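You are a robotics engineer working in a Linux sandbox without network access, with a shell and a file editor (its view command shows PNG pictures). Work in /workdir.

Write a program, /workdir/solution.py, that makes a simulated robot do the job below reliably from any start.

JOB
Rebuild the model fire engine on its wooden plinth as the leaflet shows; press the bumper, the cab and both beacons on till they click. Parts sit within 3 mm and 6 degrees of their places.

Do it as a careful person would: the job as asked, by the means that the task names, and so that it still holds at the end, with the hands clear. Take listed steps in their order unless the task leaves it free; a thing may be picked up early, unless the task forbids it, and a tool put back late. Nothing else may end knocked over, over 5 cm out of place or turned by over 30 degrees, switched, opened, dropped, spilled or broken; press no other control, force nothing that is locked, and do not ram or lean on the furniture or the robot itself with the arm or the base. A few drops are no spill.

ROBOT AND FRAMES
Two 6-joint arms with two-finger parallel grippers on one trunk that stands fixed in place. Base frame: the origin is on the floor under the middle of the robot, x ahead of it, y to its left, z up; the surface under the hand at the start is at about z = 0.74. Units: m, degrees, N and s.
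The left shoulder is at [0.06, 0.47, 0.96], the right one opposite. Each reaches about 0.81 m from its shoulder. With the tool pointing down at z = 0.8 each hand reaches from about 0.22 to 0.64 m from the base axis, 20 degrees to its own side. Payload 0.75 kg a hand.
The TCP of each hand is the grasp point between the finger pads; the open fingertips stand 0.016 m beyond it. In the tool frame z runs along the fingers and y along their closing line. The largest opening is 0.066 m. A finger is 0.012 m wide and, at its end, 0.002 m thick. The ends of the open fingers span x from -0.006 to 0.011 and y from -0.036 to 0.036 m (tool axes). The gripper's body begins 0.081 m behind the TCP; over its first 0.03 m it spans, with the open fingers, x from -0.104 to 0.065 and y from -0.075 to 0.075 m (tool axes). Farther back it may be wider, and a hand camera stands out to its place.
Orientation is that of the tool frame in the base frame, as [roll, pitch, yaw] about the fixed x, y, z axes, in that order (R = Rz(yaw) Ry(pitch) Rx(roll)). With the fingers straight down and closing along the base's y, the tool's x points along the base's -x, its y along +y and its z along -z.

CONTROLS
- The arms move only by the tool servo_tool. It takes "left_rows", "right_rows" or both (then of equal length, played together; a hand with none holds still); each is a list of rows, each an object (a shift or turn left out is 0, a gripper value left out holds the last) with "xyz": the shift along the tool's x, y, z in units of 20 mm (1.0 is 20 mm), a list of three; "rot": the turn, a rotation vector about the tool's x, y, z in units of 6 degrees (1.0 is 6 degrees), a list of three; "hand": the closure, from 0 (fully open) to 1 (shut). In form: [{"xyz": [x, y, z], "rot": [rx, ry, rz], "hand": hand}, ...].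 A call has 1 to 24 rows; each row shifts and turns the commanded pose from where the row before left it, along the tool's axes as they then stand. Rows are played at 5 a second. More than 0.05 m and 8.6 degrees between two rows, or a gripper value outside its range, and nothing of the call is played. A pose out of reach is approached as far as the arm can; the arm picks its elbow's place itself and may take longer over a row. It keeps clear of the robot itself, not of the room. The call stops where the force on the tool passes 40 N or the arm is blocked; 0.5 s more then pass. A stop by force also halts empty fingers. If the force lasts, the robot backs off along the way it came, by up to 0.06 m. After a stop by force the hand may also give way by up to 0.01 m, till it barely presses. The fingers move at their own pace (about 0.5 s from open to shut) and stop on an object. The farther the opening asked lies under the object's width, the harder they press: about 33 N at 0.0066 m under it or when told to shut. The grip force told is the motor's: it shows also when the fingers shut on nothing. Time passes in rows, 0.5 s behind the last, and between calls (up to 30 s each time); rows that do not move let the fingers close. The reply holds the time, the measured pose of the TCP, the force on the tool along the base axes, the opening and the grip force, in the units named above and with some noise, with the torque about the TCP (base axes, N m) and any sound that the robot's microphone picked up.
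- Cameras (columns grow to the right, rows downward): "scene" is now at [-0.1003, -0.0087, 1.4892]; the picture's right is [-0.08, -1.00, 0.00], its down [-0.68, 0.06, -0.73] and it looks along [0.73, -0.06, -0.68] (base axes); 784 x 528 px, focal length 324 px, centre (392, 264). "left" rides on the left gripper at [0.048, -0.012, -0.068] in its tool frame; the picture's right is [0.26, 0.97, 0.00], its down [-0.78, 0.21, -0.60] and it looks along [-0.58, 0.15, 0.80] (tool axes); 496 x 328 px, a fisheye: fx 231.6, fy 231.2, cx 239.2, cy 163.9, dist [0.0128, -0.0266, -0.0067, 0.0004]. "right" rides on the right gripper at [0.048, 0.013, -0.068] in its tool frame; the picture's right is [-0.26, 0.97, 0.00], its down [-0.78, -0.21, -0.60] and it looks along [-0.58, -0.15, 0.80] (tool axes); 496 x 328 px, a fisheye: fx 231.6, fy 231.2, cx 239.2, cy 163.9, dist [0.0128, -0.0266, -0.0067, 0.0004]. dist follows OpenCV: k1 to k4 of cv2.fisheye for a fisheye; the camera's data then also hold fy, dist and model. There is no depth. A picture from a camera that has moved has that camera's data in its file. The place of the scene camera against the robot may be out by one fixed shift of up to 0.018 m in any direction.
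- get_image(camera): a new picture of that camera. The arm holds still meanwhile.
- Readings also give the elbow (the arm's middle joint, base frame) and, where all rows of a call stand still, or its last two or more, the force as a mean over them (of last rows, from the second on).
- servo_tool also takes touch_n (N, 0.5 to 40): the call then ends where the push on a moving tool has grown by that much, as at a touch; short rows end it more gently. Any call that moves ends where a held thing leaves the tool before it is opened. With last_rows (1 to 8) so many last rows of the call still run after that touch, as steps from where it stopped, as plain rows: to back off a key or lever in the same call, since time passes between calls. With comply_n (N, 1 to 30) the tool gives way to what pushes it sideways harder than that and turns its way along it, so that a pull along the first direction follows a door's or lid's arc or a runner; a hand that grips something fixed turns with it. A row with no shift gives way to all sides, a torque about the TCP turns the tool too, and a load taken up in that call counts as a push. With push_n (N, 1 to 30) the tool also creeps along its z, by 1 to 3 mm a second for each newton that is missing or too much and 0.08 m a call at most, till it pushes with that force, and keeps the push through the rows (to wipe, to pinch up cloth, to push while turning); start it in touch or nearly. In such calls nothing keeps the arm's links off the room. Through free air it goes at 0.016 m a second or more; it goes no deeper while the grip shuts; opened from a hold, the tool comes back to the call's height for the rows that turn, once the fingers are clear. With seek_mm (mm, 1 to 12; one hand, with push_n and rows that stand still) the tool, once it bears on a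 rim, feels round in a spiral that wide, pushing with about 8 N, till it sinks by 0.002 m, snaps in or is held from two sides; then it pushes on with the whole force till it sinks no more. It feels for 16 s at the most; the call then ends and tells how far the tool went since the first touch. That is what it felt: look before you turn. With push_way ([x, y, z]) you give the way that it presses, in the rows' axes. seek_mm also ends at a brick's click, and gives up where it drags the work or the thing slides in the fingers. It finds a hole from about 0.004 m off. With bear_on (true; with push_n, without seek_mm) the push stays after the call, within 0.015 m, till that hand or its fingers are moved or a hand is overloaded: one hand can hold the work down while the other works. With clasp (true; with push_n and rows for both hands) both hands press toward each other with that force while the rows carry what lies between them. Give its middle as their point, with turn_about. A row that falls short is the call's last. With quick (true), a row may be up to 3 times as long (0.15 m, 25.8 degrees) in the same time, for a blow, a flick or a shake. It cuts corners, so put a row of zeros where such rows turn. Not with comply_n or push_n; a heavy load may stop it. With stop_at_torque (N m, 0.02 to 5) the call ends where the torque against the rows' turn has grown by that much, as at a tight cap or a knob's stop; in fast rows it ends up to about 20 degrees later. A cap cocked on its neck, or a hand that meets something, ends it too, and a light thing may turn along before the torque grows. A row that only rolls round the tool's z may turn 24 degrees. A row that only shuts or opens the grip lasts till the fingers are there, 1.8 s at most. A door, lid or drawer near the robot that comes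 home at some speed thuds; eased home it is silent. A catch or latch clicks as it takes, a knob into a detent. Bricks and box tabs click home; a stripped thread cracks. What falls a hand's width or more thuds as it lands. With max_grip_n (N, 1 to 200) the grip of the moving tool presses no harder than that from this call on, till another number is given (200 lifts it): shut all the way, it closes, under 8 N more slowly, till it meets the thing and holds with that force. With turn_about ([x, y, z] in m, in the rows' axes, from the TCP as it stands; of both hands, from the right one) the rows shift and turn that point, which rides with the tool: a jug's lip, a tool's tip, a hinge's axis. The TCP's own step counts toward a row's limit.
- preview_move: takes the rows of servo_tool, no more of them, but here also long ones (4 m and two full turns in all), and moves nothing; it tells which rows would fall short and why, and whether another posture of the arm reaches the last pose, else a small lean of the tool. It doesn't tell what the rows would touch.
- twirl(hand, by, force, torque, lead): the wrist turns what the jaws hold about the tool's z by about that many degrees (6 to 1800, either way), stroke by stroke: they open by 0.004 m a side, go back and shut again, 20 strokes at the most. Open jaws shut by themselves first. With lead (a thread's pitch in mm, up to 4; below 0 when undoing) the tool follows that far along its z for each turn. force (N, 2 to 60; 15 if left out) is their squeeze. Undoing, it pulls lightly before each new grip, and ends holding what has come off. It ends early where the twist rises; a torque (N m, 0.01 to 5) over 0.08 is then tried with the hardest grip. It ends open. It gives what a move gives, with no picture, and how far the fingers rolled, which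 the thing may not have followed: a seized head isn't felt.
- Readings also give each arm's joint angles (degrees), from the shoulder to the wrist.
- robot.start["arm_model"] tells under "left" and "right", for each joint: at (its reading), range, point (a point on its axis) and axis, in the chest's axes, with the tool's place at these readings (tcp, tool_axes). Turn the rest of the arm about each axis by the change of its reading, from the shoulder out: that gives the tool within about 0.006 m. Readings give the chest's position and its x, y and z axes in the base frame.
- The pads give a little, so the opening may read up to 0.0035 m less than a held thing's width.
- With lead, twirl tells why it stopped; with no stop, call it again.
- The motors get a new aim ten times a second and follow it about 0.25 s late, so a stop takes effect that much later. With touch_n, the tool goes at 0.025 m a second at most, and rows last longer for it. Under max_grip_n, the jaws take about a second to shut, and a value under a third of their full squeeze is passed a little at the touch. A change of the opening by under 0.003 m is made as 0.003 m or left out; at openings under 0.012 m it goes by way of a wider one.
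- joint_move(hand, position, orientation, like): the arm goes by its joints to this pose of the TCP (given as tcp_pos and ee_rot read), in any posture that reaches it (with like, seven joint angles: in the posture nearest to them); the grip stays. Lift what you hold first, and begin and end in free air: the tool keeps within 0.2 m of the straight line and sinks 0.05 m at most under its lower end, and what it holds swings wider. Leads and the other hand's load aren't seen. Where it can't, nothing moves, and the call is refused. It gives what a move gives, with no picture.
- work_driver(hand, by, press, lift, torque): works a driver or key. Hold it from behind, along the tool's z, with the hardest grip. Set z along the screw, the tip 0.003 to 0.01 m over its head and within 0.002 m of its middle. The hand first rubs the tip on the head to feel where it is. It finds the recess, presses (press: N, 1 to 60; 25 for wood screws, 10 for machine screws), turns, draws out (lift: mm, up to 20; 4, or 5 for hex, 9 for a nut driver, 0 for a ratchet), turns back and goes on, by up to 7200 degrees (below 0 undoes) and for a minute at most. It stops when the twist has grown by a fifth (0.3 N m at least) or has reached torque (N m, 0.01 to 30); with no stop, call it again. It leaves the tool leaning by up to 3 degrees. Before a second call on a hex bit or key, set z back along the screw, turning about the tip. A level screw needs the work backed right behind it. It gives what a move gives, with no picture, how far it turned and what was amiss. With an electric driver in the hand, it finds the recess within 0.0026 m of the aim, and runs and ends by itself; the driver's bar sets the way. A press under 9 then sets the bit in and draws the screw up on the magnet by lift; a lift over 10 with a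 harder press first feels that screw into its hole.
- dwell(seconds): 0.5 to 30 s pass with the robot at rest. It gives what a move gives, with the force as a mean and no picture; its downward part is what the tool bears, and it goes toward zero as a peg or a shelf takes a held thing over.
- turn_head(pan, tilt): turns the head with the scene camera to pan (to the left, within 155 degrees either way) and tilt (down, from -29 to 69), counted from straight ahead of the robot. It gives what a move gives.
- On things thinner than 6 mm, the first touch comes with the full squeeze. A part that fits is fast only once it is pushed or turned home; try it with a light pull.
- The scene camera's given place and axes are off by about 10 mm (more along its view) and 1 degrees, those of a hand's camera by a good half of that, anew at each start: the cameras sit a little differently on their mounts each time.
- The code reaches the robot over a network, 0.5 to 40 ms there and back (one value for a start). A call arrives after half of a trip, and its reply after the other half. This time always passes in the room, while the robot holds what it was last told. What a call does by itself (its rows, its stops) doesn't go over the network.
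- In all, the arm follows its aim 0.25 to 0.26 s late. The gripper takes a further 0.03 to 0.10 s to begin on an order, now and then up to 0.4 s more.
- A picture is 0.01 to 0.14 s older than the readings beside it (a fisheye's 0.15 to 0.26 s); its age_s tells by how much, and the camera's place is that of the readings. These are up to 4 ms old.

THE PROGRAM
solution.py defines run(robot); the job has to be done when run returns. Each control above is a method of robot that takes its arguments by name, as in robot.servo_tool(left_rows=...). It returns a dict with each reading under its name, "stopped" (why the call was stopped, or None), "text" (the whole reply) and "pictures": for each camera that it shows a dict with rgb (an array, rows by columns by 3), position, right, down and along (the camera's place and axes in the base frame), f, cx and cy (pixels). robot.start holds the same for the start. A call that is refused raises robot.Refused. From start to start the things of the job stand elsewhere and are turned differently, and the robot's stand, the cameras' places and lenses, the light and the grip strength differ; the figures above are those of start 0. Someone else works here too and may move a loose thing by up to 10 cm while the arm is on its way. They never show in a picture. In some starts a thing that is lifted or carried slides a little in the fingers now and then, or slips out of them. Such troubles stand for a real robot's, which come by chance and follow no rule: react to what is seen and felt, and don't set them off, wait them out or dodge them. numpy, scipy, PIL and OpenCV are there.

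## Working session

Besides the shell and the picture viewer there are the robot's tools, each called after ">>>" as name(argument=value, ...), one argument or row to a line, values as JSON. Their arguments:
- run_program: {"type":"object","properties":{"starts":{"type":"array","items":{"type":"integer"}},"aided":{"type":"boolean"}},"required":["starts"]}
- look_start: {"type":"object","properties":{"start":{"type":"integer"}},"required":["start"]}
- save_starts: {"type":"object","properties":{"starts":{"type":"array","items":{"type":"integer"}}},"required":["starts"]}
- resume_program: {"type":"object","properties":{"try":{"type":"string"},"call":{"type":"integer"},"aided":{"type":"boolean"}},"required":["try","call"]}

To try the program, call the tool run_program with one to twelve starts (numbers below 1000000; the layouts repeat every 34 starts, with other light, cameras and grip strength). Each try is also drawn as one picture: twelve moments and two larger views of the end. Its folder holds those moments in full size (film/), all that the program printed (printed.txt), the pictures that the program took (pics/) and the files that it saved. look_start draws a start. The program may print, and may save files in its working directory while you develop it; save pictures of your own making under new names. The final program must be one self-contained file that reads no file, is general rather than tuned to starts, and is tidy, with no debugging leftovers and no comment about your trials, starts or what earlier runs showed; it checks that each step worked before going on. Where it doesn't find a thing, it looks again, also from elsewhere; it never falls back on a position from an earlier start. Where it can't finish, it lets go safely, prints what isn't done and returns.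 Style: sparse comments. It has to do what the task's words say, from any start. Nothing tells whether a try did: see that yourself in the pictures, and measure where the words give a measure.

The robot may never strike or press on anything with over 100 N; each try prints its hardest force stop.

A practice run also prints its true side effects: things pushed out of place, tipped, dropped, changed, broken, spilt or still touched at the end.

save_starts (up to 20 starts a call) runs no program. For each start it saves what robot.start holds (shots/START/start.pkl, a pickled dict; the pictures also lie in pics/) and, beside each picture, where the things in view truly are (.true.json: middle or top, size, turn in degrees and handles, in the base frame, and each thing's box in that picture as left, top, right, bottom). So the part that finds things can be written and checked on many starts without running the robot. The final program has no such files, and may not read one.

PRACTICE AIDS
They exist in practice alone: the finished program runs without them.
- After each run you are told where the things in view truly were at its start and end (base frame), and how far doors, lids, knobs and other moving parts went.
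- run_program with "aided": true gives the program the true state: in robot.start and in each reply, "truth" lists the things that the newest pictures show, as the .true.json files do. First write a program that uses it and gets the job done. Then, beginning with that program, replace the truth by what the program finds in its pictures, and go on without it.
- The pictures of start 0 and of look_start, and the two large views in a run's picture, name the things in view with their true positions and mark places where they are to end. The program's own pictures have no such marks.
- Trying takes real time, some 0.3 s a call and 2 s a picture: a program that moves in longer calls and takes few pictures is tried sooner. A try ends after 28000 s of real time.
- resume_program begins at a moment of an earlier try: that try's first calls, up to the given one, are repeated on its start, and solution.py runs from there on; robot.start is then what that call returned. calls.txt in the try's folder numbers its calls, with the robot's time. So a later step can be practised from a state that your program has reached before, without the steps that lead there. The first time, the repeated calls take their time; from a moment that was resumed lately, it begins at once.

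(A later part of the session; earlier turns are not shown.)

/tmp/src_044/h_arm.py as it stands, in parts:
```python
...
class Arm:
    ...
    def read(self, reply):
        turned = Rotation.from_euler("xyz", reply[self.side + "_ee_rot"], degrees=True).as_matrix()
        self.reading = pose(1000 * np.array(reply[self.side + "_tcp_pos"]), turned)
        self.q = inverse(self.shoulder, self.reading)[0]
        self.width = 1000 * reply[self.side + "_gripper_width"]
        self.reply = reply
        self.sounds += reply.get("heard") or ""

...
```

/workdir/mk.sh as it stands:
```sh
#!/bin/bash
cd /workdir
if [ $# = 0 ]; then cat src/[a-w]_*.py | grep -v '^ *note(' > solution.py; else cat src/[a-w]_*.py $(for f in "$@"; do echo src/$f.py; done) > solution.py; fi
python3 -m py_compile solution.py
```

```bash
cd /workdir && cat src/k_look.py src/i_plan.py
```

```text
# Looking round

# Views of the left half of the table: the spot looked at, the distance, the heading and the tilt.
SURVEY = [(-120, 370, 215, 0, 10), (40, 400, 215, 20, 15), (250, 400, 230, 0, 42), (270, 270, 240, -20, 45),
          (130, 300, 200, -30, 25), (90, 90, 260, -45, 25), (-60, 10, 230, -70, 35), (-110, 170, 200, -100, 10),
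          (20, 210, 200, -60, 15), (-20, 300, 190, -40, 30)]
TALLEST = 62.0


class Bench:
    """The two arms and what they have seen."""

    def __init__(self, robot):
        self.robot, self.scene = robot, Scene()
        self.arms = [Arm(robot, side, pose(), self.scene) for side in ("left", "right")]
        self.built, self.clues, self.examined = {}, [], []

    @property
    def loose(self):
        placed = [*self.built.values(), *(arm.load.thing for arm in self.arms if arm.load)]
        return [thing for thing in self.scene.things if thing.kind and thing not in placed]

    def lose(self, thing, near):
        self.scene.things.remove(thing)
        self.clues.append(np.r_[near[:2], 0])

    def look(self, arm, but=None):
        """A new picture. Parts that it shows to have left their places are forgotten."""
        pic = arm.appraise(arm.look())
        for thing in self.loose:
            if thing is not but and thing.gone(pic):
                note("   GONE", thing.kind.name, thing.centre, pic.n)
                self.lose(thing, thing.centre)
        return pic

    def note_strays(self, pic, near):
        """Takes anything unknown on the board near this spot for a clue, once."""
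        for cells in blobs([self.scene.unexplained(pic)]):
            cells = cells[cells[:, 2] > 0]
            if len(cells) > 40 and np.linalg.norm(cells - near, axis=1).min() < 110 and all(
                    np.linalg.norm(cells - spot, axis=1).min() > 10 for spot in self.examined):
                note("   STRAY", cells.mean(0), len(cells), pic.n)
                self.examined.append(cells[len(cells) // 2])
                self.clues.append(self.examined[-1])

    def get_bearings(self):
        """Takes the arms out of the head's view, and finds the board and what stands round it."""
        for arm in self.arms:
            arm.jump(inverse(arm.shoulder, raised(arm.reading, max(1000 - arm.reading[2, 3], 5)))[0])
            count = int(np.linalg.norm(offset(forward(arm.shoulder, arm.home), arm.reading)[:3]) / 30) + 2
            arm.parked = arm.play(np.linspace(arm.q, arm.home, count) - sag(arm.home))
        for pan, tilt in ((-4, 52), (10, 45), (-20, 45), (0, 62)):
            self.robot.turn_head(pan=pan, tilt=tilt)
            self.robot.dwell(seconds=0.5)
            self.overview = Picture(self.robot.get_image(camera="scene")["pictures"]["scene"])
            board = find_board(self.overview)
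            if board is not None:
                break
        else:
            raise Defeat("the work board isn't in sight")
        self.overview.T = inv(fit_board(self.overview, board)) @ self.overview.told
        self.easel, self.foot = Thing(EASEL, find_easel(self.overview)), Thing(FOOT, None)
        self.scene.things += [self.easel, Thing(WALL, pose()), self.foot]
        self.stand_at(inv(board))

    def stand_at(self, base):
        """Takes this for the robot's pose in the world; an arm that has seen the board knows better."""
        self.foot.T, self.scene.midline = base, base[1, 3]
        for arm in self.arms:
            if not arm.cal.sightings:
                arm.cal = Calibration(arm.shoulder, arm.mount, base)

    def park(self, but=None):
        for arm in self.arms:
            if arm is not but and not arm.parked:
                arm.travel(arm.tool_at(arm.home))
                arm.parked = True

    def survey(self):
        """Pictures of the whole table. They also tell how each arm truly stands and where its fingers are."""
        everything, self.scene.floor = [], TALLEST
        for arm in self.arms:
            self.park(but=arm)
            arm.grip(OPEN)
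            pictures = []
            for x, y, distance, heading, tilt in SURVEY:
                _, tool = arm.vantage(np.array([x, arm.outward * y, 0]), distance, lambda headings, tilts: (
                    wrap(headings - arm.outward * heading * DEG) / 0.5) ** 2 + ((tilts - tilt * DEG) / 0.2) ** 2)
                if tool is not None and arm.route(arm.tool, tool):
                    arm.travel(tool)
                    pictures.append(arm.look())
            if arm.cal.sightings < 3:
                raise Defeat("the %s camera can't make out the board" % arm.side)
            if not everything:
                self.stand_at(arm.cal.base)
            arm.grip(20)
            arm.fit_fingers(pictures[-4:] + [arm.look()])
            arm.grip(OPEN)
            pictures = [pic for pic in pictures if pic.sure or pic.sightings >= 3]
            for pic in pictures:
                arm.mask_fingers(pic)
            arm.appraise(*pictures)
            everything += pictures
        self.scene.floor = TABLE
        prior = spread(np.array([15, 15, 0.1]), np.array([0.1, 0.1, 4]))
        self.easel.T = self.scene.fit(self.easel, everything + [self.overview], prior, reaches=(9, 7, 5, 3, 2))[0]
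        return everything

    def view(self, target, distance, tilt, earlier=(), wary=False, across=(0, 0, 0)):
        """A new picture of the target, across this direction and unlike the earlier ones; None if no hand gets there.

        A wary hand keeps high enough to pass over parts that haven't been found.
        """
        def wish(headings, tilts):
            sight = np.c_[np.cos(headings) * np.sin(tilts), np.sin(headings) * np.sin(tilts), -np.cos(tilts)]
            return ((tilts - tilt * DEG) / 0.25) ** 2 + 12 * (sight @ across) ** 2 + sum(
                4 * np.exp(4 * (sight @ unit(target - pic.T[:3, 3]) - 1)) for pic in earlier)

        self.scene.floor = TALLEST if wary else TABLE
        if wary and self.built:
            top = max(apply(thing.T, thing.shape.corners)[:, 2].max() for thing in self.built.values())
            self.scene.hazards = [Thing(HEADROOM, raised(self.built["chassis"].T, top))]
        try:
            ways = [(*arm.vantage(target, distance, wish), arm) for arm in self.arms]
            _, tool, arm = min(ways, key=lambda way: way[0] + 2 * way[2].parked + 5 * bool(way[2].load))
            if tool is None:
                return None
            self.park(but=arm)
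            arm.travel(tool)
        except Trouble:
            return None
        finally:
            self.scene.floor, self.scene.hazards = TABLE, []
        return self.look(arm)

    def salvage(self, kinds, along):
        """Looks from all round for parts that have fallen onto the model, this far along it."""
        spot, pictures = self.scene.top(apply(self.built["chassis"].T, (along, 0, 0))), []
        for tilt in (10, 40, 40, 40):
            pictures += filter(None, [self.view(spot, 190, tilt, pictures, wary=True)])
        for kind in kinds if pictures else ():
            thing, closer = find_fallen(self.scene, kind, pictures, spot, 130), []
            note("   SALVAGE", kind.name, [p.n for p in pictures], thing and (thing.centre, thing.T[2, :3], thing.merit, thing.lead))
            if not thing or thing.merit < 0.5:
                continue
            with self.scene.sharing([thing]):
                for tilt in (20, 45, 45, 45):
                    closer += filter(None, [self.view(thing.centre, max(115, kind.shape.radius + 50), tilt, closer, across=thing.length / 2)])
            thing = find_fallen(self.scene, kind, pictures + closer, thing.centre, kind.shape.radius + 10)
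            note("   SALVAGE closer", kind.name, [p.n for p in closer], thing and (thing.centre, thing.T[2, :3], thing.merit, thing.lead))
            if thing and thing.merit > 0.7:
                self.scene.things.append(thing)

    def find(self, kinds, pictures=()):
        """Looks round, first where the clues lead, till a part of each of these kinds is made out beyond doubt."""
        looked = [spot for i, spot in enumerate(self.clues) if all(np.linalg.norm(spot - other) > 80 for other in self.clues[:i])]
        pictures = [*pictures, *filter(None, [self.view(spot, 220, 15, wary=True) for spot in looked])]

        def weights(xy):
            def round_about(spot, radius):
                return np.exp(-((xy - spot[:2]) ** 2).sum(-1) / radius ** 2)

            weight = np.where((xy[..., 0] < 340) & (np.abs(xy[..., 1]) < 480), 1.0, 0.1)
            weight *= 0.02 + sum(round_about(spot, 140) for spot in self.clues)
            return weight * np.prod([1 - 0.9 * round_about(spot, 50) for spot in looked], 0)

        def sights(thing, distance=200, central=0.95):
            return [pic for pic in pictures if np.linalg.norm(pic.T[:3, 3] - thing.centre) < distance
                    and pic.shows(pic.project(thing.centre)) and pic.T[:3, 2] @ unit(thing.centre - pic.T[:3, 3]) > central]

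        # Where along the model to look for what stays missing, by the turns that are left then.
        salvages = {14: -130, 12: 130, 10: 0} if self.built else {}
        for x, y, _ in (apply(inv(self.built["chassis"].T), clue) for clue in self.clues):
            if abs(x) < 240 and abs(y) < 110:
                salvages[23] = np.clip(x, -150, 150)
        for turns_left in range(24, -1, -1):
            found = self.scene.detect(kinds, pictures, 0.8 if turns_left > 18 else 0.67)
            # A part that was moved between the pictures shows only in the latest ones.
            if not found and len(pictures) > 4 and (found := self.scene.detect(kinds, pictures[-4:], 1.1)):
                pictures = pictures[-4:]
            if turns_left in salvages and self.scene.missing(kinds):
                self.salvage(self.scene.missing(kinds), salvages[turns_left])
            doubtful = [thing for thing in found if len(sights(thing)) < 3 * thing.doubtful + (thing.lead < 0.08)
                        or len(sights(thing, 350, 0.7)) < 3]
            missing, sure = self.scene.missing(kinds), set(self.scene.things) - set(doubtful)
            note("find", len(pictures), "missing", [k.name for k in missing], [(t.kind.name, t.centre.round(), round(t.merit, 2), round(t.lead, 2)) for t in doubtful])
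            if not turns_left or not missing and not doubtful:
                break
            views = [self.view(thing.centre, max(125, thing.shape.radius + 70), 42, sights(thing), across=thing.length)
                     for thing in sorted(doubtful, key=lambda thing: thing.centre[1])]
            if missing:
                target = self.scene.unseen(pictures, weights)
                earlier = [pic for pic in pictures if pic.shows(pic.project(target))][-2:]
                views.append(self.view(target, 200, 15, earlier, wary=True))
                looked.append(target)
                note("   looked at", target)
            elif not any(views):
                break
            pictures = pictures[-34:] if sure <= set(self.scene.things) else []
            pictures += filter(None, views)
            self.scene.things = [thing for thing in self.scene.things if thing not in doubtful]
        self.clues = []


# Choosing hands, grasps and places to regrip

DETOUR = 5.0


class Plan:
    """One transfer: the part is taken at 'spin' of its pose and set down at 'goal', its seat or a spot on the mat."""

    def __init__(self, cost, arm, grasp, width, opening, spin=np.eye(4), goal=None, final=False):
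        self.cost, self.arm, self.grasp, self.width, self.opening = cost, arm, grasp, width, opening
        self.spin, self.goal, self.final = spin, goal, final


def backed(tool, by):
    """The tool drawn up and off what lies between its fingers."""
    return pose(tool[:3, 3] + by * unit(UP - tool[2, 1] * tool[:3, 1]), tool[:3, :3])


def hold_strains(arm, tools):
    steep = (tools[..., 2, 2] < -0.5) & (np.abs(tools[..., 2, 1]) < 0.5)
    strains = np.full(steep.shape, np.inf)
    if steep.any():
        tools = tools[steep]
        glance = np.arccos(0.58 * tools[:, 2, 0] - 0.81 * tools[:, 2, 2]) / DEG
        strains[steep] = ((arm.strain(tools) + arm.strain(tools + pose(UP * 35) - np.eye(4))) / 2
                          + (np.maximum(glance - 50, 0) / 20) ** 2)
    return strains


def crowding(scene, thing, T, grasp, opening, least):
    """A cost for how near the hand comes to other things on its way down to this grasp."""
    tool, gap = T @ grasp, np.inf
    for dz in (0, 10, 24, 50):
        hand = backed(tool, dz)
        gap = min(gap, scene.hand_gap(hand, opening, [thing], 5) - min(dz / 10, 2))
        if gap < least or dz < 20 and min(gap_between(BODY, hand, thing.shape, T, 8) - 4, *(
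                gap_between(FINGER, F, thing.shape, T, 8) for F in finger_poses(hand, opening))) < min(least, 0.8):
            return np.inf
    return 0.3 * max(3 - gap, 0) ** 2


def best_opening(scene, thing, T, grasp, width, margin=None):
    """The cost of the room that the hand has at this grasp, and how wide to open. Setting down needs only a margin."""
    found = (np.inf, OPEN)
    if scene.gap(BODY, T @ grasp, [thing], 5) < 4 + min(margin or 0, 0):
        return found
    for penalty, opening, least in [(0, width + 5, margin)] if margin else [
            (0, max(width + 16, 32), 1.2), (0.7, width + 8, 1.0), (2, width + 5, 0.4)]:
        if penalty < found[0] and opening < OPEN + 8:
            opening = min(opening, OPEN)
            found = min(found, (penalty + crowding(scene, thing, T, grasp, opening, least), opening))
    return found


def cheapest(costs, check, effort):
    """The index with the least cost once check(index) has added its (cost, opening), that cost and that opening."""
    costs, openings = costs.copy(), {}
    while len(openings) < effort and costs.min() < np.inf:
        index = np.unravel_index(costs.argmin(), costs.shape)
        if index in openings:
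            return index, costs[index], openings[index]
        extra, openings[index] = check(*index)
        costs[index] += extra
    return None


def free_spots(scene, thing, count):
    """Places on the mat with room around them, well apart."""
    spots = np.array([(x, y, 5) for x in range(-120, 121, 20) for y in range(-380, 381, 20)], float)
    room = (BOARD + 25 - np.abs(spots[:, :2])).min(1)
    for other in scene.things[1:]:
        if other is not thing:
            room = np.minimum(room, other.shape.distance(apply(inv(other.T), spots), 80))
    chosen = []
    for k in range(count):
        chosen.append(spots[(room - k % 2 * 0.4 * np.abs(spots[:, 1] - scene.midline)).argmax()])
        room = np.where(np.linalg.norm(spots - chosen[-1], axis=1) < 200 / count ** 0.5, -1e3, room)
    return chosen


def lay(shape, up, spots, fold=1):
    """Poses on the mat, at each spot and turned all ways, in which this direction of the shape points up."""
    height = shape.middle @ up - (shape.corners @ up).min()
    poses = [pose([*spot[:2], height], rz(yaw) @ tilt_to(up)) @ pose(-shape.middle)
             for spot in spots for yaw in np.arange(0, 360 / fold, 20) * DEG]
    return [T for T in poses if (np.abs(apply(T, shape.corners)[:, :2]) < BOARD - 5).all()]


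def reachable_seat(arms, scene, thing, seat):
    """The seat, tipped toward the robot if no hand can hold the part there upright."""
    kind = thing.kind
    for tip in (0, 4, 8, 12):
        T = nudge(seat, np.array([0, 0, 0.2 * tip, 0, -tip * DEG, 0]))
        costs = np.array([hold_strains(arm, (T @ kind.spins)[:, None] @ kind.grasps) for arm in arms])
        if cheapest(costs, lambda a, s, g: best_opening(scene, thing, T @ kind.spins[s], kind.grasps[g], kind.widths[g], 0.2), 300):
            return T
    return None


def unwanted(arms, grasps, T, shunned):
    """A cost for grasps that are like those that have failed on this part."""
    costs = np.zeros((len(arms), len(grasps)))
    for arm, tool in shunned:
        costs[arms.index(arm)] += 3.0 * (np.abs(T @ grasps - tool)[:, :3, :3].max((1, 2)) < 0.3)
    return costs


@functools.cache
def turning_grasps(kind, up):
    """Grasps on a toppled part, their widths, and the cost of the best way to turn it over without meeting the mat."""
    grasps, widths, poor = kind.slanted(np.array(up))
    costs = np.full(len(grasps), np.inf)
    for _, held, cost in kind.turnings(np.array(up))[1:]:
        axes, heights = held @ grasps[:, :3, :3], grasps[:, :3, 3] @ held - (kind.shape.corners @ held).min()
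        axes[:, 1] = -np.abs(axes[:, 1])
        gaps = heights + np.minimum((axes @ FINGER.corners.T).min(1) + axes[:, 1] * (widths + 5) / 2, (axes @ BODY.corners.T).min(1) - 4)
        costs = np.where(gaps > -0.5, np.minimum(costs, cost + 2 * (1 + axes[:, 2]) + 0.3 * np.maximum(4 - gaps, 0) ** 2), costs)
    return grasps, widths, poor + costs


def plan_fetch(arms, scene, thing, shunned=()):
    """A hold by which a toppled part can be turned over, else a slanted one that brings it nearer; or None."""
    up = upper_side(thing.T)
    for phase in range(-1 if up[2] < 1 else 0, 12):
        grasps, widths, costs = turning_grasps(thing.kind, tuple(up)) if phase < 0 else thing.kind.slanted(up, phase)
        costs = costs + unwanted(arms, grasps, thing.T, shunned) + [hold_strains(arm, thing.T @ grasps) for arm in arms]
        if found := cheapest(costs, lambda a, g: best_opening(scene, thing, thing.T, grasps[g], widths[g]), 12000):
            (a, g), cost, opening = found
            return Plan(cost, arms[a], grasps[g], widths[g], opening)
    return None


def plan_laying(arms, scene, holder):
    """Where to lay the held part so that it comes to lie better than it did, or at least no worse; or None."""
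    load, grasp = holder.load, inv(holder.load.place)
    kind, spots = load.thing.kind, free_spots(scene, load.thing, 12)
    ways = [(up, T, cost) for up, held, cost in kind.turnings(upper_side(load.origin)) for T in lay(kind.shape, held, spots)]
    ups, poses, costs = (np.array(column) for column in zip(*ways))

    def check(i):
        gap = scene.hand_gap(poses[i] @ grasp, load.width + 5, [load.thing], 4)
        if gap < -1.5 or scene.gap(kind.shape, raised(poses[i], 4), [load.thing, scene.board]) < 10:
            return np.inf, OPEN
        onward = 0
        if ups[i, 2] < 1:
            grasps, _, turning = turning_grasps(kind, tuple(ups[i]))
            T = pose(poses[i, :3, 3], tilt_to(poses[i, :3, :3] @ ups[i]) @ poses[i, :3, :3])
            onward = min(*((turning + hold_strains(arm, T @ grasps)).min() for arm in arms), 50) / 2
        return 0.3 * (4 - gap) ** 2 + onward, OPEN

    found = cheapest(costs + holder.strain(poses @ grasp, 0.3) + holder.strain(poses @ grasp + pose(UP * 35) - np.eye(4), 0), check, 9000)
    return found and Plan(found[1], holder, grasp, load.width, OPEN, goal=poses[found[0]])


def touches(spot):
    """Tool poses from all round whose closed fingertips touch this spot, and the point of the tool that does."""
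    ways = [rz(toward) @ ry(np.pi - lean) @ rz(spin) for toward in np.arange(-80, 81, 20) * DEG
            for lean in np.arange(0, 50, 6) * DEG for spin in np.arange(0, 360, 15) * DEG]
    tips = np.array([(3.9 - np.clip(50 * R[2, 0], -5, 5), -np.clip(50 * R[2, 1], -1.5, 1.5), 16) for R in ways])
    return np.array([pose(spot, R) @ pose(-tip) for R, tip in zip(ways, tips)]), tips


def touch_strains(arm, tools):
    return arm.strain(tools, 2) + arm.strain(tools + pose(UP * 25) - np.eye(4), 2)


def plan_transfer(arms, scene, thing, seat, shunned=(), holder=None, direct=True, spots=6):
    """The first transfer of the easiest way to bring an upright part to its seat, or None.

    Every hold starts with its strain as its cost, and is checked for room only when the best way uses it.
    """
    kind, openings = thing.kind, {}
    if upper_side(holder.load.origin if holder else thing.T)[2] < 1:
        return None
    stops = [thing.T, seat] + lay(thing.shape, UP, free_spots(scene, thing, spots), len(kind.spins))
    grasps, widths, ranks = kind.grasps, kind.widths, kind.ranks
    if holder:
        grasps, widths, ranks = np.r_[grasps, [inv(holder.load.place)]], np.r_[widths, holder.load.width], np.r_[ranks, 0]
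    costs = np.array([[hold_strains(arm, (T @ kind.spins)[:, None] @ grasps) for arm in arms] for T in stops])
    costs[1] += 0.5 * costs[1] + 0.5 * ranks
    costs[0] += 0.3 * ranks + np.stack([unwanted(arms, grasps, thing.T @ spin, shunned) for spin in kind.spins], 1)
    costs[2:] *= 0.6
    if holder:
        hold = (0, arms.index(holder), 0, len(grasps) - 1)
        costs[0], costs[hold], openings[hold] = np.inf, 0, OPEN
    best = costs.min(2)
    while len(openings) < 900:
        first, second = ((best[end] + best[1:]).reshape(len(stops) - 1, -1) for end in (0, 1))
        total = first.min(1) + np.r_[0 if direct else np.inf, second[1:].min(1) + DETOUR]
        k = int(total.argmin())
        if total[k] == np.inf:
            break
        (a, g), (b, h) = (divmod(int(leg[k].argmin()), len(grasps)) for leg in (first, second))
        holds = [(0, a, g), (k + 1, a, g)] + [(1, b, h), (k + 1, b, h)] * bool(k)
        holds = [(stop, i, int(costs[stop, i, :, j].argmin()), j) for stop, i, j in holds]
        unchecked = sorted(hold for hold in holds if hold not in openings)
        if not unchecked:
            return Plan(total[k], arms[a], grasps[g], widths[g], openings[holds[0]],
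                        kind.spins[holds[0][2]], stops[k + 1] @ kind.spins[holds[1][2]], k == 0)
        stop, _, spin, g = hold = unchecked[0]
        T = stops[stop] @ kind.spins[spin]
        if stop > 1 and scene.gap(thing.shape, T, [thing, scene.board], 8) < 7:
            costs[stop] = np.inf
        else:
            margins = (-3, -0.5) if holder and g == len(grasps) - 1 else (None, 0.2)
            extra, openings[hold] = best_opening(scene, thing, T, grasps[g], widths[g], margins[stop == 1])
            costs[hold] += extra
        best[stop] = costs[stop].min(1)
    return plan_transfer(arms, scene, thing, seat, shunned, holder, direct, 24) if spots < 24 and best[0].min() < np.inf else None
```

```bash
cd /workdir && ./mk.sh x_log
```

```text
(no output)
```

>>> run_program(
  starts=[216,217,218,219,220,221],
  aided=true,
)

```text
start 216: the program ran to its end; ended at 1650 s after 1403 calls; force stops 0; side effects: none; picture: runs/045_start216/film.png
truly, at the start (base frame, m): fire engine chassis middle [0.498, -0.038, 0.784], turned -90.0 degrees; headlight panel middle [0.556, 0.343, 0.757], turned 154.0 degrees; brass bell middle [0.521, 0.267, 0.756], turned -155.0 degrees; siren middle [0.591, 0.27, 0.758], turned -54.0 degrees; cab interior middle [0.339, 0.19, 0.765], turned -169.0 degrees; engine cover middle [0.43, 0.201, 0.761], turned 134.0 degrees; tool locker middle [0.494, -0.358, 0.755], turned 136.0 degrees; yellow ladder middle [0.709, -0.344, 0.747], turned -141.0 degrees; boom cradle middle [0.363, -0.171, 0.767], turned 29.0 degrees; boom turret middle [0.296, -0.3, 0.764], turned -44.0 degrees; main boom middle [0.388, -0.043, 0.758], turned -87.0 degrees; basket boom middle [0.318, -0.053, 0.754], turned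 -89.0 degrees; rescue basket middle [0.355, -0.442, 0.76], turned 152.0 degrees; front bumper middle [0.565, 0.211, 0.756], turned 131.0 degrees; fire engine cab middle [0.481, 0.386, 0.778], turned 88.0 degrees; amber beacon middle [0.335, 0.334, 0.755], turned -23.0 degrees
truly, at the end (base frame, m): fire engine chassis middle [0.498, -0.038, 0.784], turned -90.0 degrees; headlight panel middle [0.498, 0.119, 0.8], turned -90.0 degrees; siren middle [0.468, 0.125, 0.8], turned -90.0 degrees; cab interior middle [0.498, 0.084, 0.801], turned -90.0 degrees; engine cover middle [0.498, 0.019, 0.809], turned -90.0 degrees; tool locker middle [0.471, -0.078, 0.819], turned 90.0 degrees; boom cradle middle [0.498, -0.012, 0.831], turned -90.0 degrees; boom turret middle [0.498, -0.168, 0.828], turned -90.0 degrees; main boom middle [0.498, -0.083, 0.848], turned -90.0 degrees; basket boom middle [0.498, -0.1, 0.858], turned -89.0 degrees; rescue basket middle [0.499, -0.2, 0.868], turned -90.0 degrees; front bumper middle [0.498, 0.126, 0.788], turned -90.0 degrees; fire engine cab middle [0.498, 0.075, 0.814], turned -90.0 degrees; amber beacon middle [0.514, 0.084, 0.845], turned -118.0 degrees; amber beacon middle [0.482, 0.084, 0.845], turned 109.0 degrees
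built 16 calls 1403 pictures 158 troubles []

start 217: the program ran to its end; ended at 1700 s after 1380 calls; force stops 0; side effects: none; picture: runs/045_start217/film.png
truly, at the start (base frame, m): fire engine chassis middle [0.512, -0.039, 0.784], turned -91.0 degrees; headlight panel middle [0.498, 0.24, 0.757], turned -114.0 degrees; brass bell middle [0.603, 0.246, 0.756], turned 107.0 degrees; siren middle [0.544, 0.335, 0.758], turned -41.0 degrees; cab interior middle [0.363, 0.195, 0.765], turned -16.0 degrees; engine cover middle [0.454, 0.358, 0.761], turned 159.0 degrees; tool locker middle [0.533, -0.388, 0.755], turned -90.0 degrees; yellow ladder middle [0.492, -0.404, 0.755], turned 103.0 degrees; boom cradle middle [0.339, -0.007, 0.767], turned -97.0 degrees; boom turret middle [0.346, -0.134, 0.764], turned -167.0 degrees; main boom middle [0.426, -0.05, 0.758], turned 88.0 degrees; basket boom middle [0.316, -0.292, 0.754], turned -80.0 degrees; rescue basket middle [0.401, -0.345, 0.76], turned -177.0 degrees; front bumper middle [0.596, -0.077, 0.756], turned 174.0 degrees; fire engine cab middle [0.581, 0.393, 0.778], turned 3.0 degrees; amber beacon middle [0.294, 0.22, 0.755], turned 93.0 degrees
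truly, at the end (base frame, m): fire engine chassis middle [0.512, -0.04, 0.784], turned -91.0 degrees; headlight panel middle [0.515, 0.118, 0.8], turned -91.0 degrees; siren middle [0.484, 0.124, 0.8], turned -92.0 degrees; cab interior middle [0.514, 0.082, 0.801], turned -91.0 degrees; engine cover middle [0.513, 0.017, 0.809], turned 90.0 degrees; tool locker middle [0.484, -0.079, 0.819], turned 89.0 degrees; boom cradle middle [0.513, -0.013, 0.831], turned -91.0 degrees; boom turret middle [0.511, -0.169, 0.828], turned 179.0 degrees; main boom middle [0.512, -0.084, 0.848], turned -91.0 degrees; basket boom middle [0.512, -0.101, 0.858], turned -90.0 degrees; rescue basket middle [0.512, -0.201, 0.868], turned -91.0 degrees; front bumper middle [0.515, 0.124, 0.788], turned -91.0 degrees; fire engine cab middle [0.514, 0.073, 0.814], turned -91.0 degrees; amber beacon middle [0.498, 0.083, 0.845], turned 169.0 degrees; amber beacon middle [0.53, 0.082, 0.845], turned -99.0 degrees
built 16 calls 1380 pictures 166 troubles [' bumper things have been moved']

start 218: the program ran to its end; ended at 1590 s after 1291 calls; force stops 0; side effects: none; picture: runs/045_start218/film.png
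truly, at the start (base frame, m): fire engine chassis middle [0.507, -0.036, 0.784], turned -91.0 degrees; headlight panel middle [0.542, 0.289, 0.757], turned -12.0 degrees; brass bell middle [0.512, 0.318, 0.756], turned 176.0 degrees; siren middle [0.593, 0.219, 0.758], turned -129.0 degrees; cab interior middle [0.372, 0.214, 0.765], turned 149.0 degrees; engine cover middle [0.527, 0.368, 0.761], turned 78.0 degrees; tool locker middle [0.544, -0.304, 0.755], turned -173.0 degrees; yellow ladder middle [0.594, -0.412, 0.752], turned 167.0 degrees; boom cradle middle [0.337, -0.129, 0.767], turned 126.0 degrees; boom turret middle [0.402, -0.278, 0.764], turned -91.0 degrees; main boom middle [0.445, -0.346, 0.758], turned -91.0 degrees; basket boom middle [0.338, -0.32, 0.754], turned 89.0 degrees; rescue basket middle [0.4, -0.443, 0.76], turned 163.0 degrees; front bumper middle [0.632, 0.302, 0.754], turned 119.0 degrees; fire engine cab middle [0.435, 0.306, 0.778], turned -82.0 degrees; amber beacon middle [0.309, -0.007, 0.755], turned 103.0 degrees
truly, at the end (base frame, m): fire engine chassis middle [0.507, -0.035, 0.784], turned -91.0 degrees; headlight panel middle [0.51, 0.122, 0.8], turned -91.0 degrees; siren middle [0.48, 0.128, 0.8], turned -91.0 degrees; cab interior middle [0.509, 0.086, 0.801], turned -91.0 degrees; engine cover middle [0.508, 0.022, 0.809], turned -91.0 degrees; tool locker middle [0.478, -0.075, 0.819], turned -91.0 degrees; boom cradle middle [0.508, -0.009, 0.831], turned -91.0 degrees; boom turret middle [0.504, -0.165, 0.828], turned -91.0 degrees; main boom middle [0.506, -0.08, 0.848], turned -91.0 degrees; basket boom middle [0.506, -0.097, 0.858], turned -91.0 degrees; rescue basket middle [0.504, -0.197, 0.868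], turned -91.0 degrees; front bumper middle [0.51, 0.129, 0.788], turned -91.0 degrees; fire engine cab middle [0.509, 0.077, 0.814], turned -92.0 degrees; amber beacon middle [0.493, 0.087, 0.845], turned 114.0 degrees
built 16 calls 1291 pictures 162 troubles []

start 219: the program ran to its end; ended at 1649 s after 1353 calls; force stops 0; side effects: none; picture: runs/045_start219/film.png
truly, at the start (base frame, m): fire engine chassis middle [0.498, -0.039, 0.784], turned -89.0 degrees; headlight panel middle [0.6, 0.308, 0.755], turned 76.0 degrees; brass bell middle [0.561, 0.183, 0.756], turned -116.0 degrees; siren middle [0.479, 0.187, 0.758], turned -90.0 degrees; cab interior middle [0.308, 0.361, 0.765], turned 22.0 degrees; engine cover middle [0.319, 0.251, 0.761], turned 135.0 degrees; tool locker middle [0.546, -0.297, 0.755], turned -123.0 degrees; yellow ladder middle [0.488, -0.335, 0.755], turned -86.0 degrees; boom cradle middle [0.508, -0.441, 0.767], turned 145.0 degrees; boom turret middle [0.351, -0.309, 0.764], turned 4.0 degrees; main boom middle [0.379, -0.066, 0.758], turned 94.0 degrees; basket boom middle [0.318, -0.059, 0.754], turned -88.0 degrees; rescue basket middle [0.409, -0.435, 0.76], turned -77.0 degrees; front bumper middle [0.505, 0.223, 0.756], turned -93.0 degrees; fire engine cab middle [0.422, 0.312, 0.778], turned -91.0 degrees; amber beacon middle [0.268, 0.18, 0.755], turned -87.0 degrees
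truly, at the end (base frame, m): fire engine chassis middle [0.498, -0.039, 0.784], turned -89.0 degrees; headlight panel middle [0.494, 0.118, 0.8], turned -89.0 degrees; siren middle [0.463, 0.123, 0.8], turned -89.0 degrees; cab interior middle [0.495, 0.082, 0.801], turned -89.0 degrees; engine cover middle [0.496, 0.018, 0.809], turned 92.0 degrees; tool locker middle [0.471, -0.08, 0.819], turned 91.0 degrees; boom cradle middle [0.497, -0.013, 0.831], turned 92.0 degrees; boom turret middle [0.501, -0.169, 0.828], turned 1.0 degrees; main boom middle [0.499, -0.084, 0.848], turned -88.0 degrees; basket boom middle [0.5, -0.101, 0.858], turned -88.0 degrees; rescue basket middle [0.503, -0.201, 0.868], turned 92.0 degrees; front bumper middle [0.494, 0.124, 0.788], turned -88.0 degrees; fire engine cab middle [0.495, 0.073, 0.814], turned -89.0 degrees; amber beacon middle [0.479, 0.082, 0.845], turned -62.0 degrees
built 16 calls 1353 pictures 163 troubles []

start 220: the program ran to its end; ended at 1933 s after 1542 calls; force stops 0; side effects: none; picture: runs/045_start220/film.png
truly, at the start (base frame, m): fire engine chassis middle [0.501, -0.061, 0.784], turned -91.0 degrees; headlight panel middle [0.594, 0.178, 0.757], turned 66.0 degrees; brass bell middle [0.494, 0.293, 0.756], turned -30.0 degrees; siren middle [0.592, -0.043, 0.758], turned 172.0 degrees; cab interior middle [0.427, 0.239, 0.765], turned -98.0 degrees; engine cover middle [0.289, 0.082, 0.761], turned -45.0 degrees; tool locker middle [0.557, -0.398, 0.755], turned -146.0 degrees; yellow ladder middle [0.584, -0.31, 0.752], turned -13.0 degrees; boom cradle middle [0.369, -0.483, 0.767], turned -171.0 degrees; boom turret middle [0.307, -0.242, 0.764], turned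 -37.0 degrees; main boom middle [0.392, -0.115, 0.758], turned 91.0 degrees; basket boom middle [0.321, -0.073, 0.754], turned -90.0 degrees; rescue basket middle [0.43, -0.374, 0.76], turned 110.0 degrees; front bumper middle [0.634, 0.274, 0.753], turned 114.0 degrees; fire engine cab middle [0.318, 0.264, 0.778], turned 40.0 degrees; amber beacon middle [0.569, 0.376, 0.755], turned -107.0 degrees
truly, at the end (base frame, m): fire engine chassis middle [0.501, -0.061, 0.784], turned -91.0 degrees; headlight panel middle [0.503, 0.097, 0.8], turned -91.0 degrees; siren middle [0.473, 0.103, 0.8], turned -90.0 degrees; cab interior middle [0.502, 0.06, 0.801], turned -91.0 degrees; engine cover middle [0.502, -0.004, 0.809], turned -91.0 degrees; tool locker middle [0.472, -0.1, 0.819], turned -91.0 degrees; boom cradle middle [0.501, -0.035, 0.831], turned 89.0 degrees; boom turret middle [0.499, -0.191, 0.828], turned -91.0 degrees; main boom middle [0.5, -0.106, 0.848], turned -90.0 degrees; basket boom middle [0.5, -0.123, 0.858], turned -90.0 degrees; rescue basket middle [0.5, -0.223, 0.868], turned -91.0 degrees; front bumper middle [0.503, 0.103, 0.788], turned -91.0 degrees; fire engine cab middle [0.502, 0.052, 0.814], turned -91.0 degrees; amber beacon middle [0.518, 0.061, 0.845], turned -35.0 degrees; amber beacon middle [0.486, 0.061, 0.845], turned 149.0 degrees
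built 16 calls 1542 pictures 170 troubles [' siren the siren lies otherwise than thought']

start 221: the program ran to its end; ended at 1582 s after 1382 calls; force stops 0; side effects: none; picture: runs/045_start221/film.png
truly, at the start (base frame, m): fire engine chassis middle [0.496, -0.051, 0.784], turned -91.0 degrees; headlight panel middle [0.583, 0.07, 0.757], turned 174.0 degrees; siren middle [0.513, 0.247, 0.758], turned -147.0 degrees; cab interior middle [0.501, 0.389, 0.765], turned -41.0 degrees; engine cover middle [0.283, 0.103, 0.761], turned -58.0 degrees; tool locker middle [0.49, -0.43, 0.755], turned -161.0 degrees; yellow ladder middle [0.596, -0.361, 0.752], turned 116.0 degrees; boom cradle middle [0.415, -0.318, 0.767], turned 38.0 degrees; boom turret middle [0.319, -0.392, 0.764], turned -58.0 degrees; main boom middle [0.386, -0.055, 0.758], turned -88.0 degrees; basket boom middle [0.408, 0.194, 0.754], turned 172.0 degrees; rescue basket middle [0.326, -0.27, 0.76], turned -135.0 degrees; front bumper middle [0.592, 0.338, 0.756], turned 174.0 degrees; fire engine cab middle [0.38, 0.308, 0.778], turned -49.0 degrees; amber beacon middle [0.337, 0.101, 0.755], turned -82.0 degrees; amber beacon middle [0.365, 0.099, 0.755], turned 4.0 degrees
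truly, at the end (base frame, m): fire engine chassis middle [0.496, -0.051, 0.784], turned -91.0 degrees; headlight panel middle [0.497, 0.107, 0.8], turned -91.0 degrees; siren middle [0.468, 0.112, 0.8], turned -91.0 degrees; cab interior middle [0.497, 0.07, 0.801], turned -90.0 degrees; engine cover middle [0.497, 0.006, 0.809], turned -91.0 degrees; tool locker middle [0.468, -0.09, 0.819], turned -90.0 degrees; boom cradle middle [0.496, -0.025, 0.831], turned -91.0 degrees; boom turret middle [0.495, -0.181, 0.828], turned -91.0 degrees; main boom middle [0.496, -0.096, 0.848], turned -91.0 degrees; basket boom middle [0.496, -0.114, 0.858], turned -91.0 degrees; rescue basket middle [0.495, -0.214, 0.868], turned -90.0 degrees; front bumper middle [0.498, 0.113, 0.788], turned -91.0 degrees; fire engine cab middle [0.497, 0.062, 0.814], turned -91.0 degrees; amber beacon middle [0.513, 0.071, 0.845], turned -112.0 degrees; amber beacon middle [0.481, 0.071, 0.845], turned -21.0 degrees
built 16 calls 1382 pictures 152 troubles [' headlight panel things have been moved']
```

```bash
cd /workdir; ./py fin.py 045 2>&1 | cut -c1-300; python3 -m black --version; python3 -m pycodestyle --version; awk 'length>120' <(cat src/[a-w]_*.py | grep -v '^ *note(') | wc -l; grep -n '#' src/[a-w]_*.py | cut -d: -f3- | sed 's/.*#/#/' | cut -c1-150
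```

```text
045_start216 16 snaps 5 maxerr 302.9 ['left beacon [-249.2 -146.9  -89.8] yaw 0 tilt 0']
045_start217 16 snaps 5 maxerr 3.3 ['basket [-1.7  2.8 -0.1] yaw 0 tilt 0']
045_start218 16 snaps 4 maxerr 1.7 []
045_start219 16 snaps 5 maxerr 2.5 []
045_start220 16 snaps 5 maxerr 336.6 ['left beacon [-315.3   76.5  -89.8] yaw 0 tilt 0']
045_start221 16 snaps 5 maxerr 2.2 []
76
# Geometry
# The kit. Every part has its origin under its middle, with -x toward the engine's front.
# polished chrome, which looks like whatever it reflects
# What goes where, in the leaflet's order: name, kind, the thing that carries it, its seat on that.
# The leaflet's stand, the wall beside the table, and the robot's own foot (in the base frame).
# over the model's top, for whatever has fallen onto it
# The gripper in its tool frame; a finger's y counts outward from its pad.
# the finger's root as the camera sees it
# Pictures
# Arm kinematics, and how far the readings are from the truth
# Fitting shapes to pictures
# so many neighbouring edge points err together
# Gleams wander over a glossy face, so its edges count for more.
# Telling the parts from the table
# How each paint looks beside the mat, in shade and in light: log red / green, log blue / green, log brightness.
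# What is known of the table
# Parts that have fallen onto the model
# Moving an arm
# of the big joints, in N m
# Choosing hands, grasps and places to regrip
# Looking round
# Views of the left half of the table: the spot looked at, the distance, the heading and the tilt.
# Where along the model to look for what stays missing, by the turns that are left then.
# A part that was moved between the pictures shows only in the latest ones.
# The job
# Where to try in turn when a part comes to stand on its pins' tips, in units of its play.
# fingertips would slide off its dome
# to be seen better from higher up
python3.13: No module named black
python3.13: No module named pycodestyle
```

View /workdir/runs/045_start220/film.png

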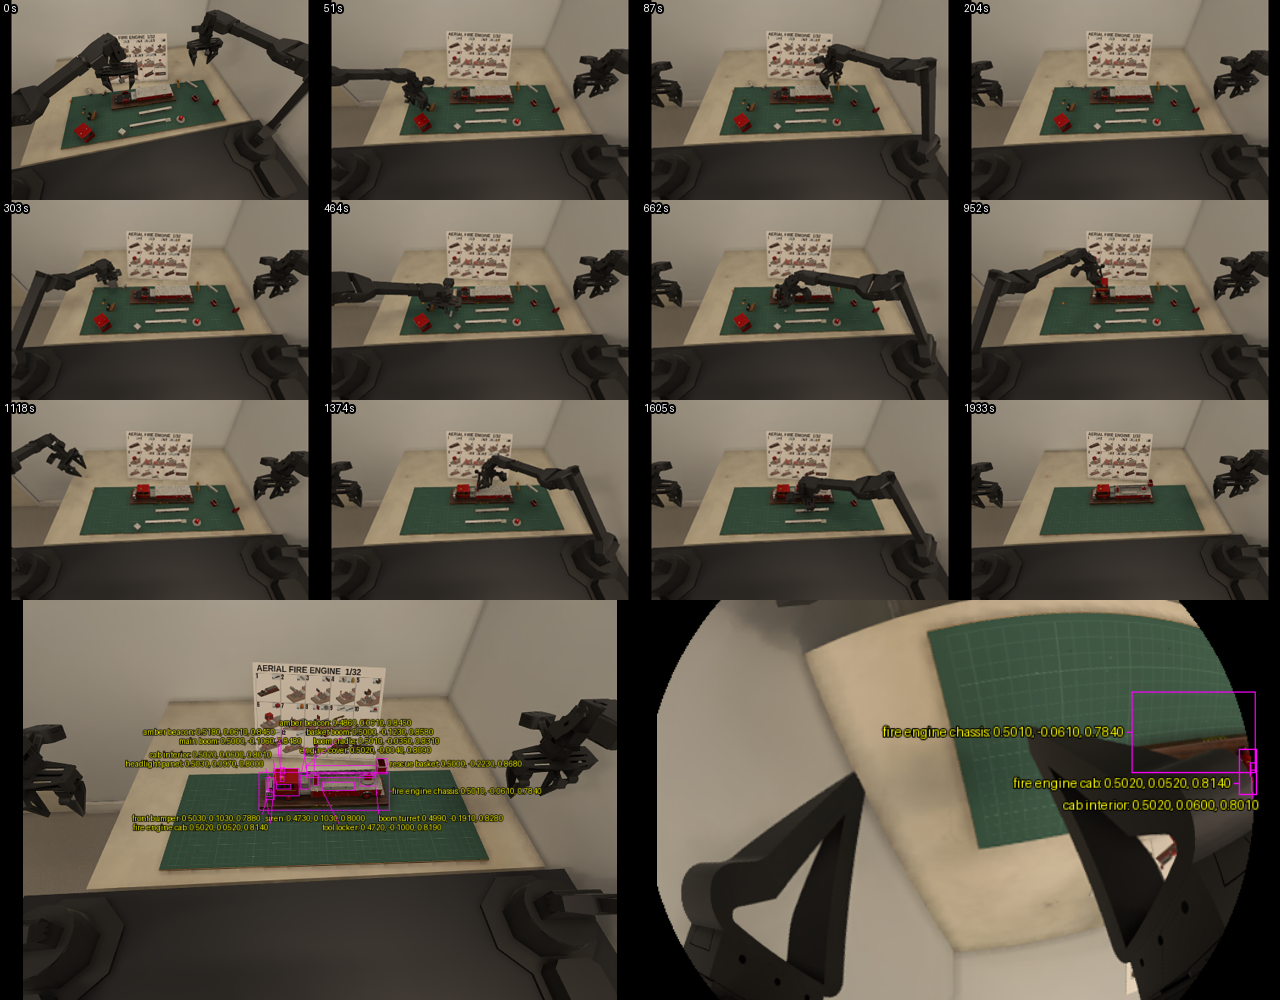

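```bash
cd /workdir && cat > /tmp/sn.py <<'EOF'
import glob,re,sys,pickle
for d in sorted(glob.glob('runs/%s*'%sys.argv[1])):
    log=pickle.load(open(d+'/log.pkl','rb'))['log']; ck=[(int(a),b) for a,b in re.findall(r'\[(\d+)\] CKPT (.*)',open(d+'/notes.txt').read())]
    print(d[-3:],[(i+1,r['heard'],[b for a,b in ck if a<=i][-1]) for i,(_,_,r) in enumerate(log) if r.get('heard')])
EOF
./py /tmp/sn.py 045; ./py /tmp/sn.py 044
```

```text
216 [(185, 'snap', 'press bumper'), (542, 'snap', 'press cab'), (595, 'snap', 'left beacon'), (646, 'snap', 'right beacon'), (648, 'pop', 'right beacon'), (827, 'snap', 'press beacon')]
217 [(276, 'snap', 'press bumper'), (629, 'snap', 'press cab'), (682, 'snap', 'left beacon'), (744, 'snap', 'right beacon'), (745, 'pop', 'right beacon'), (780, 'snap', 'press beacon')]
218 [(261, 'snap', 'press bumper'), (608, 'snap', 'press cab'), (655, 'snap', 'left beacon'), (707, 'snap', 'right beacon')]
219 [(210, 'snap', 'press bumper'), (582, 'snap', 'press cab'), (642, 'snap', 'left beacon'), (643, 'pop', 'left beacon'), (679, 'snap', 'press beacon'), (762, 'snap', 'press beacon')]
220 [(252, 'snap', 'press bumper'), (766, 'snap', 'press cab'), (829, 'snap', 'left beacon'), (888, 'snap', 'right beacon'), (889, 'pop', 'right beacon'), (949, 'snap', 'press beacon')]
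221 [(189, 'snap', 'press bumper'), (628, 'snap', 'press cab'), (694, 'snap', 'left beacon'), (695, 'pop', 'left beacon'), (722, 'snap', 'press beacon'), (783, 'snap', 'right beacon')]
209 [(341, 'snap', 'press bumper'), (931, 'snap', 'press cab'), (987, 'snap', 'left beacon'), (990, 'pop', 'left beacon'), (1012, 'snap', 'press beacon'), (1110, 'snap', 'right beacon')]
210 [(206, 'snap', 'press bumper'), (593, 'snap', 'press cab'), (635, 'snap', 'left beacon'), (784, 'snap', 'right beacon')]
212 [(200, 'snap', 'press bumper'), (543, 'snap', 'press cab'), (598, 'snap', 'left beacon'), (670, 'snap', 'right beacon')]
213 [(207, 'snap', 'press bumper'), (653, 'snap', 'press cab'), (748, 'snap', 'press beacon'), (832, 'snap', 'press beacon')]
214 [(263, 'snap', 'press bumper'), (753, 'snap', 'press cab'), (809, 'snap', 'left beacon'), (942, 'snap', 'press beacon')]
215 [(210, 'snap', 'press bumper'), (685, 'snap', 'press cab'), (733, 'snap', 'left beacon'), (832, 'snap', 'press beacon')]
```

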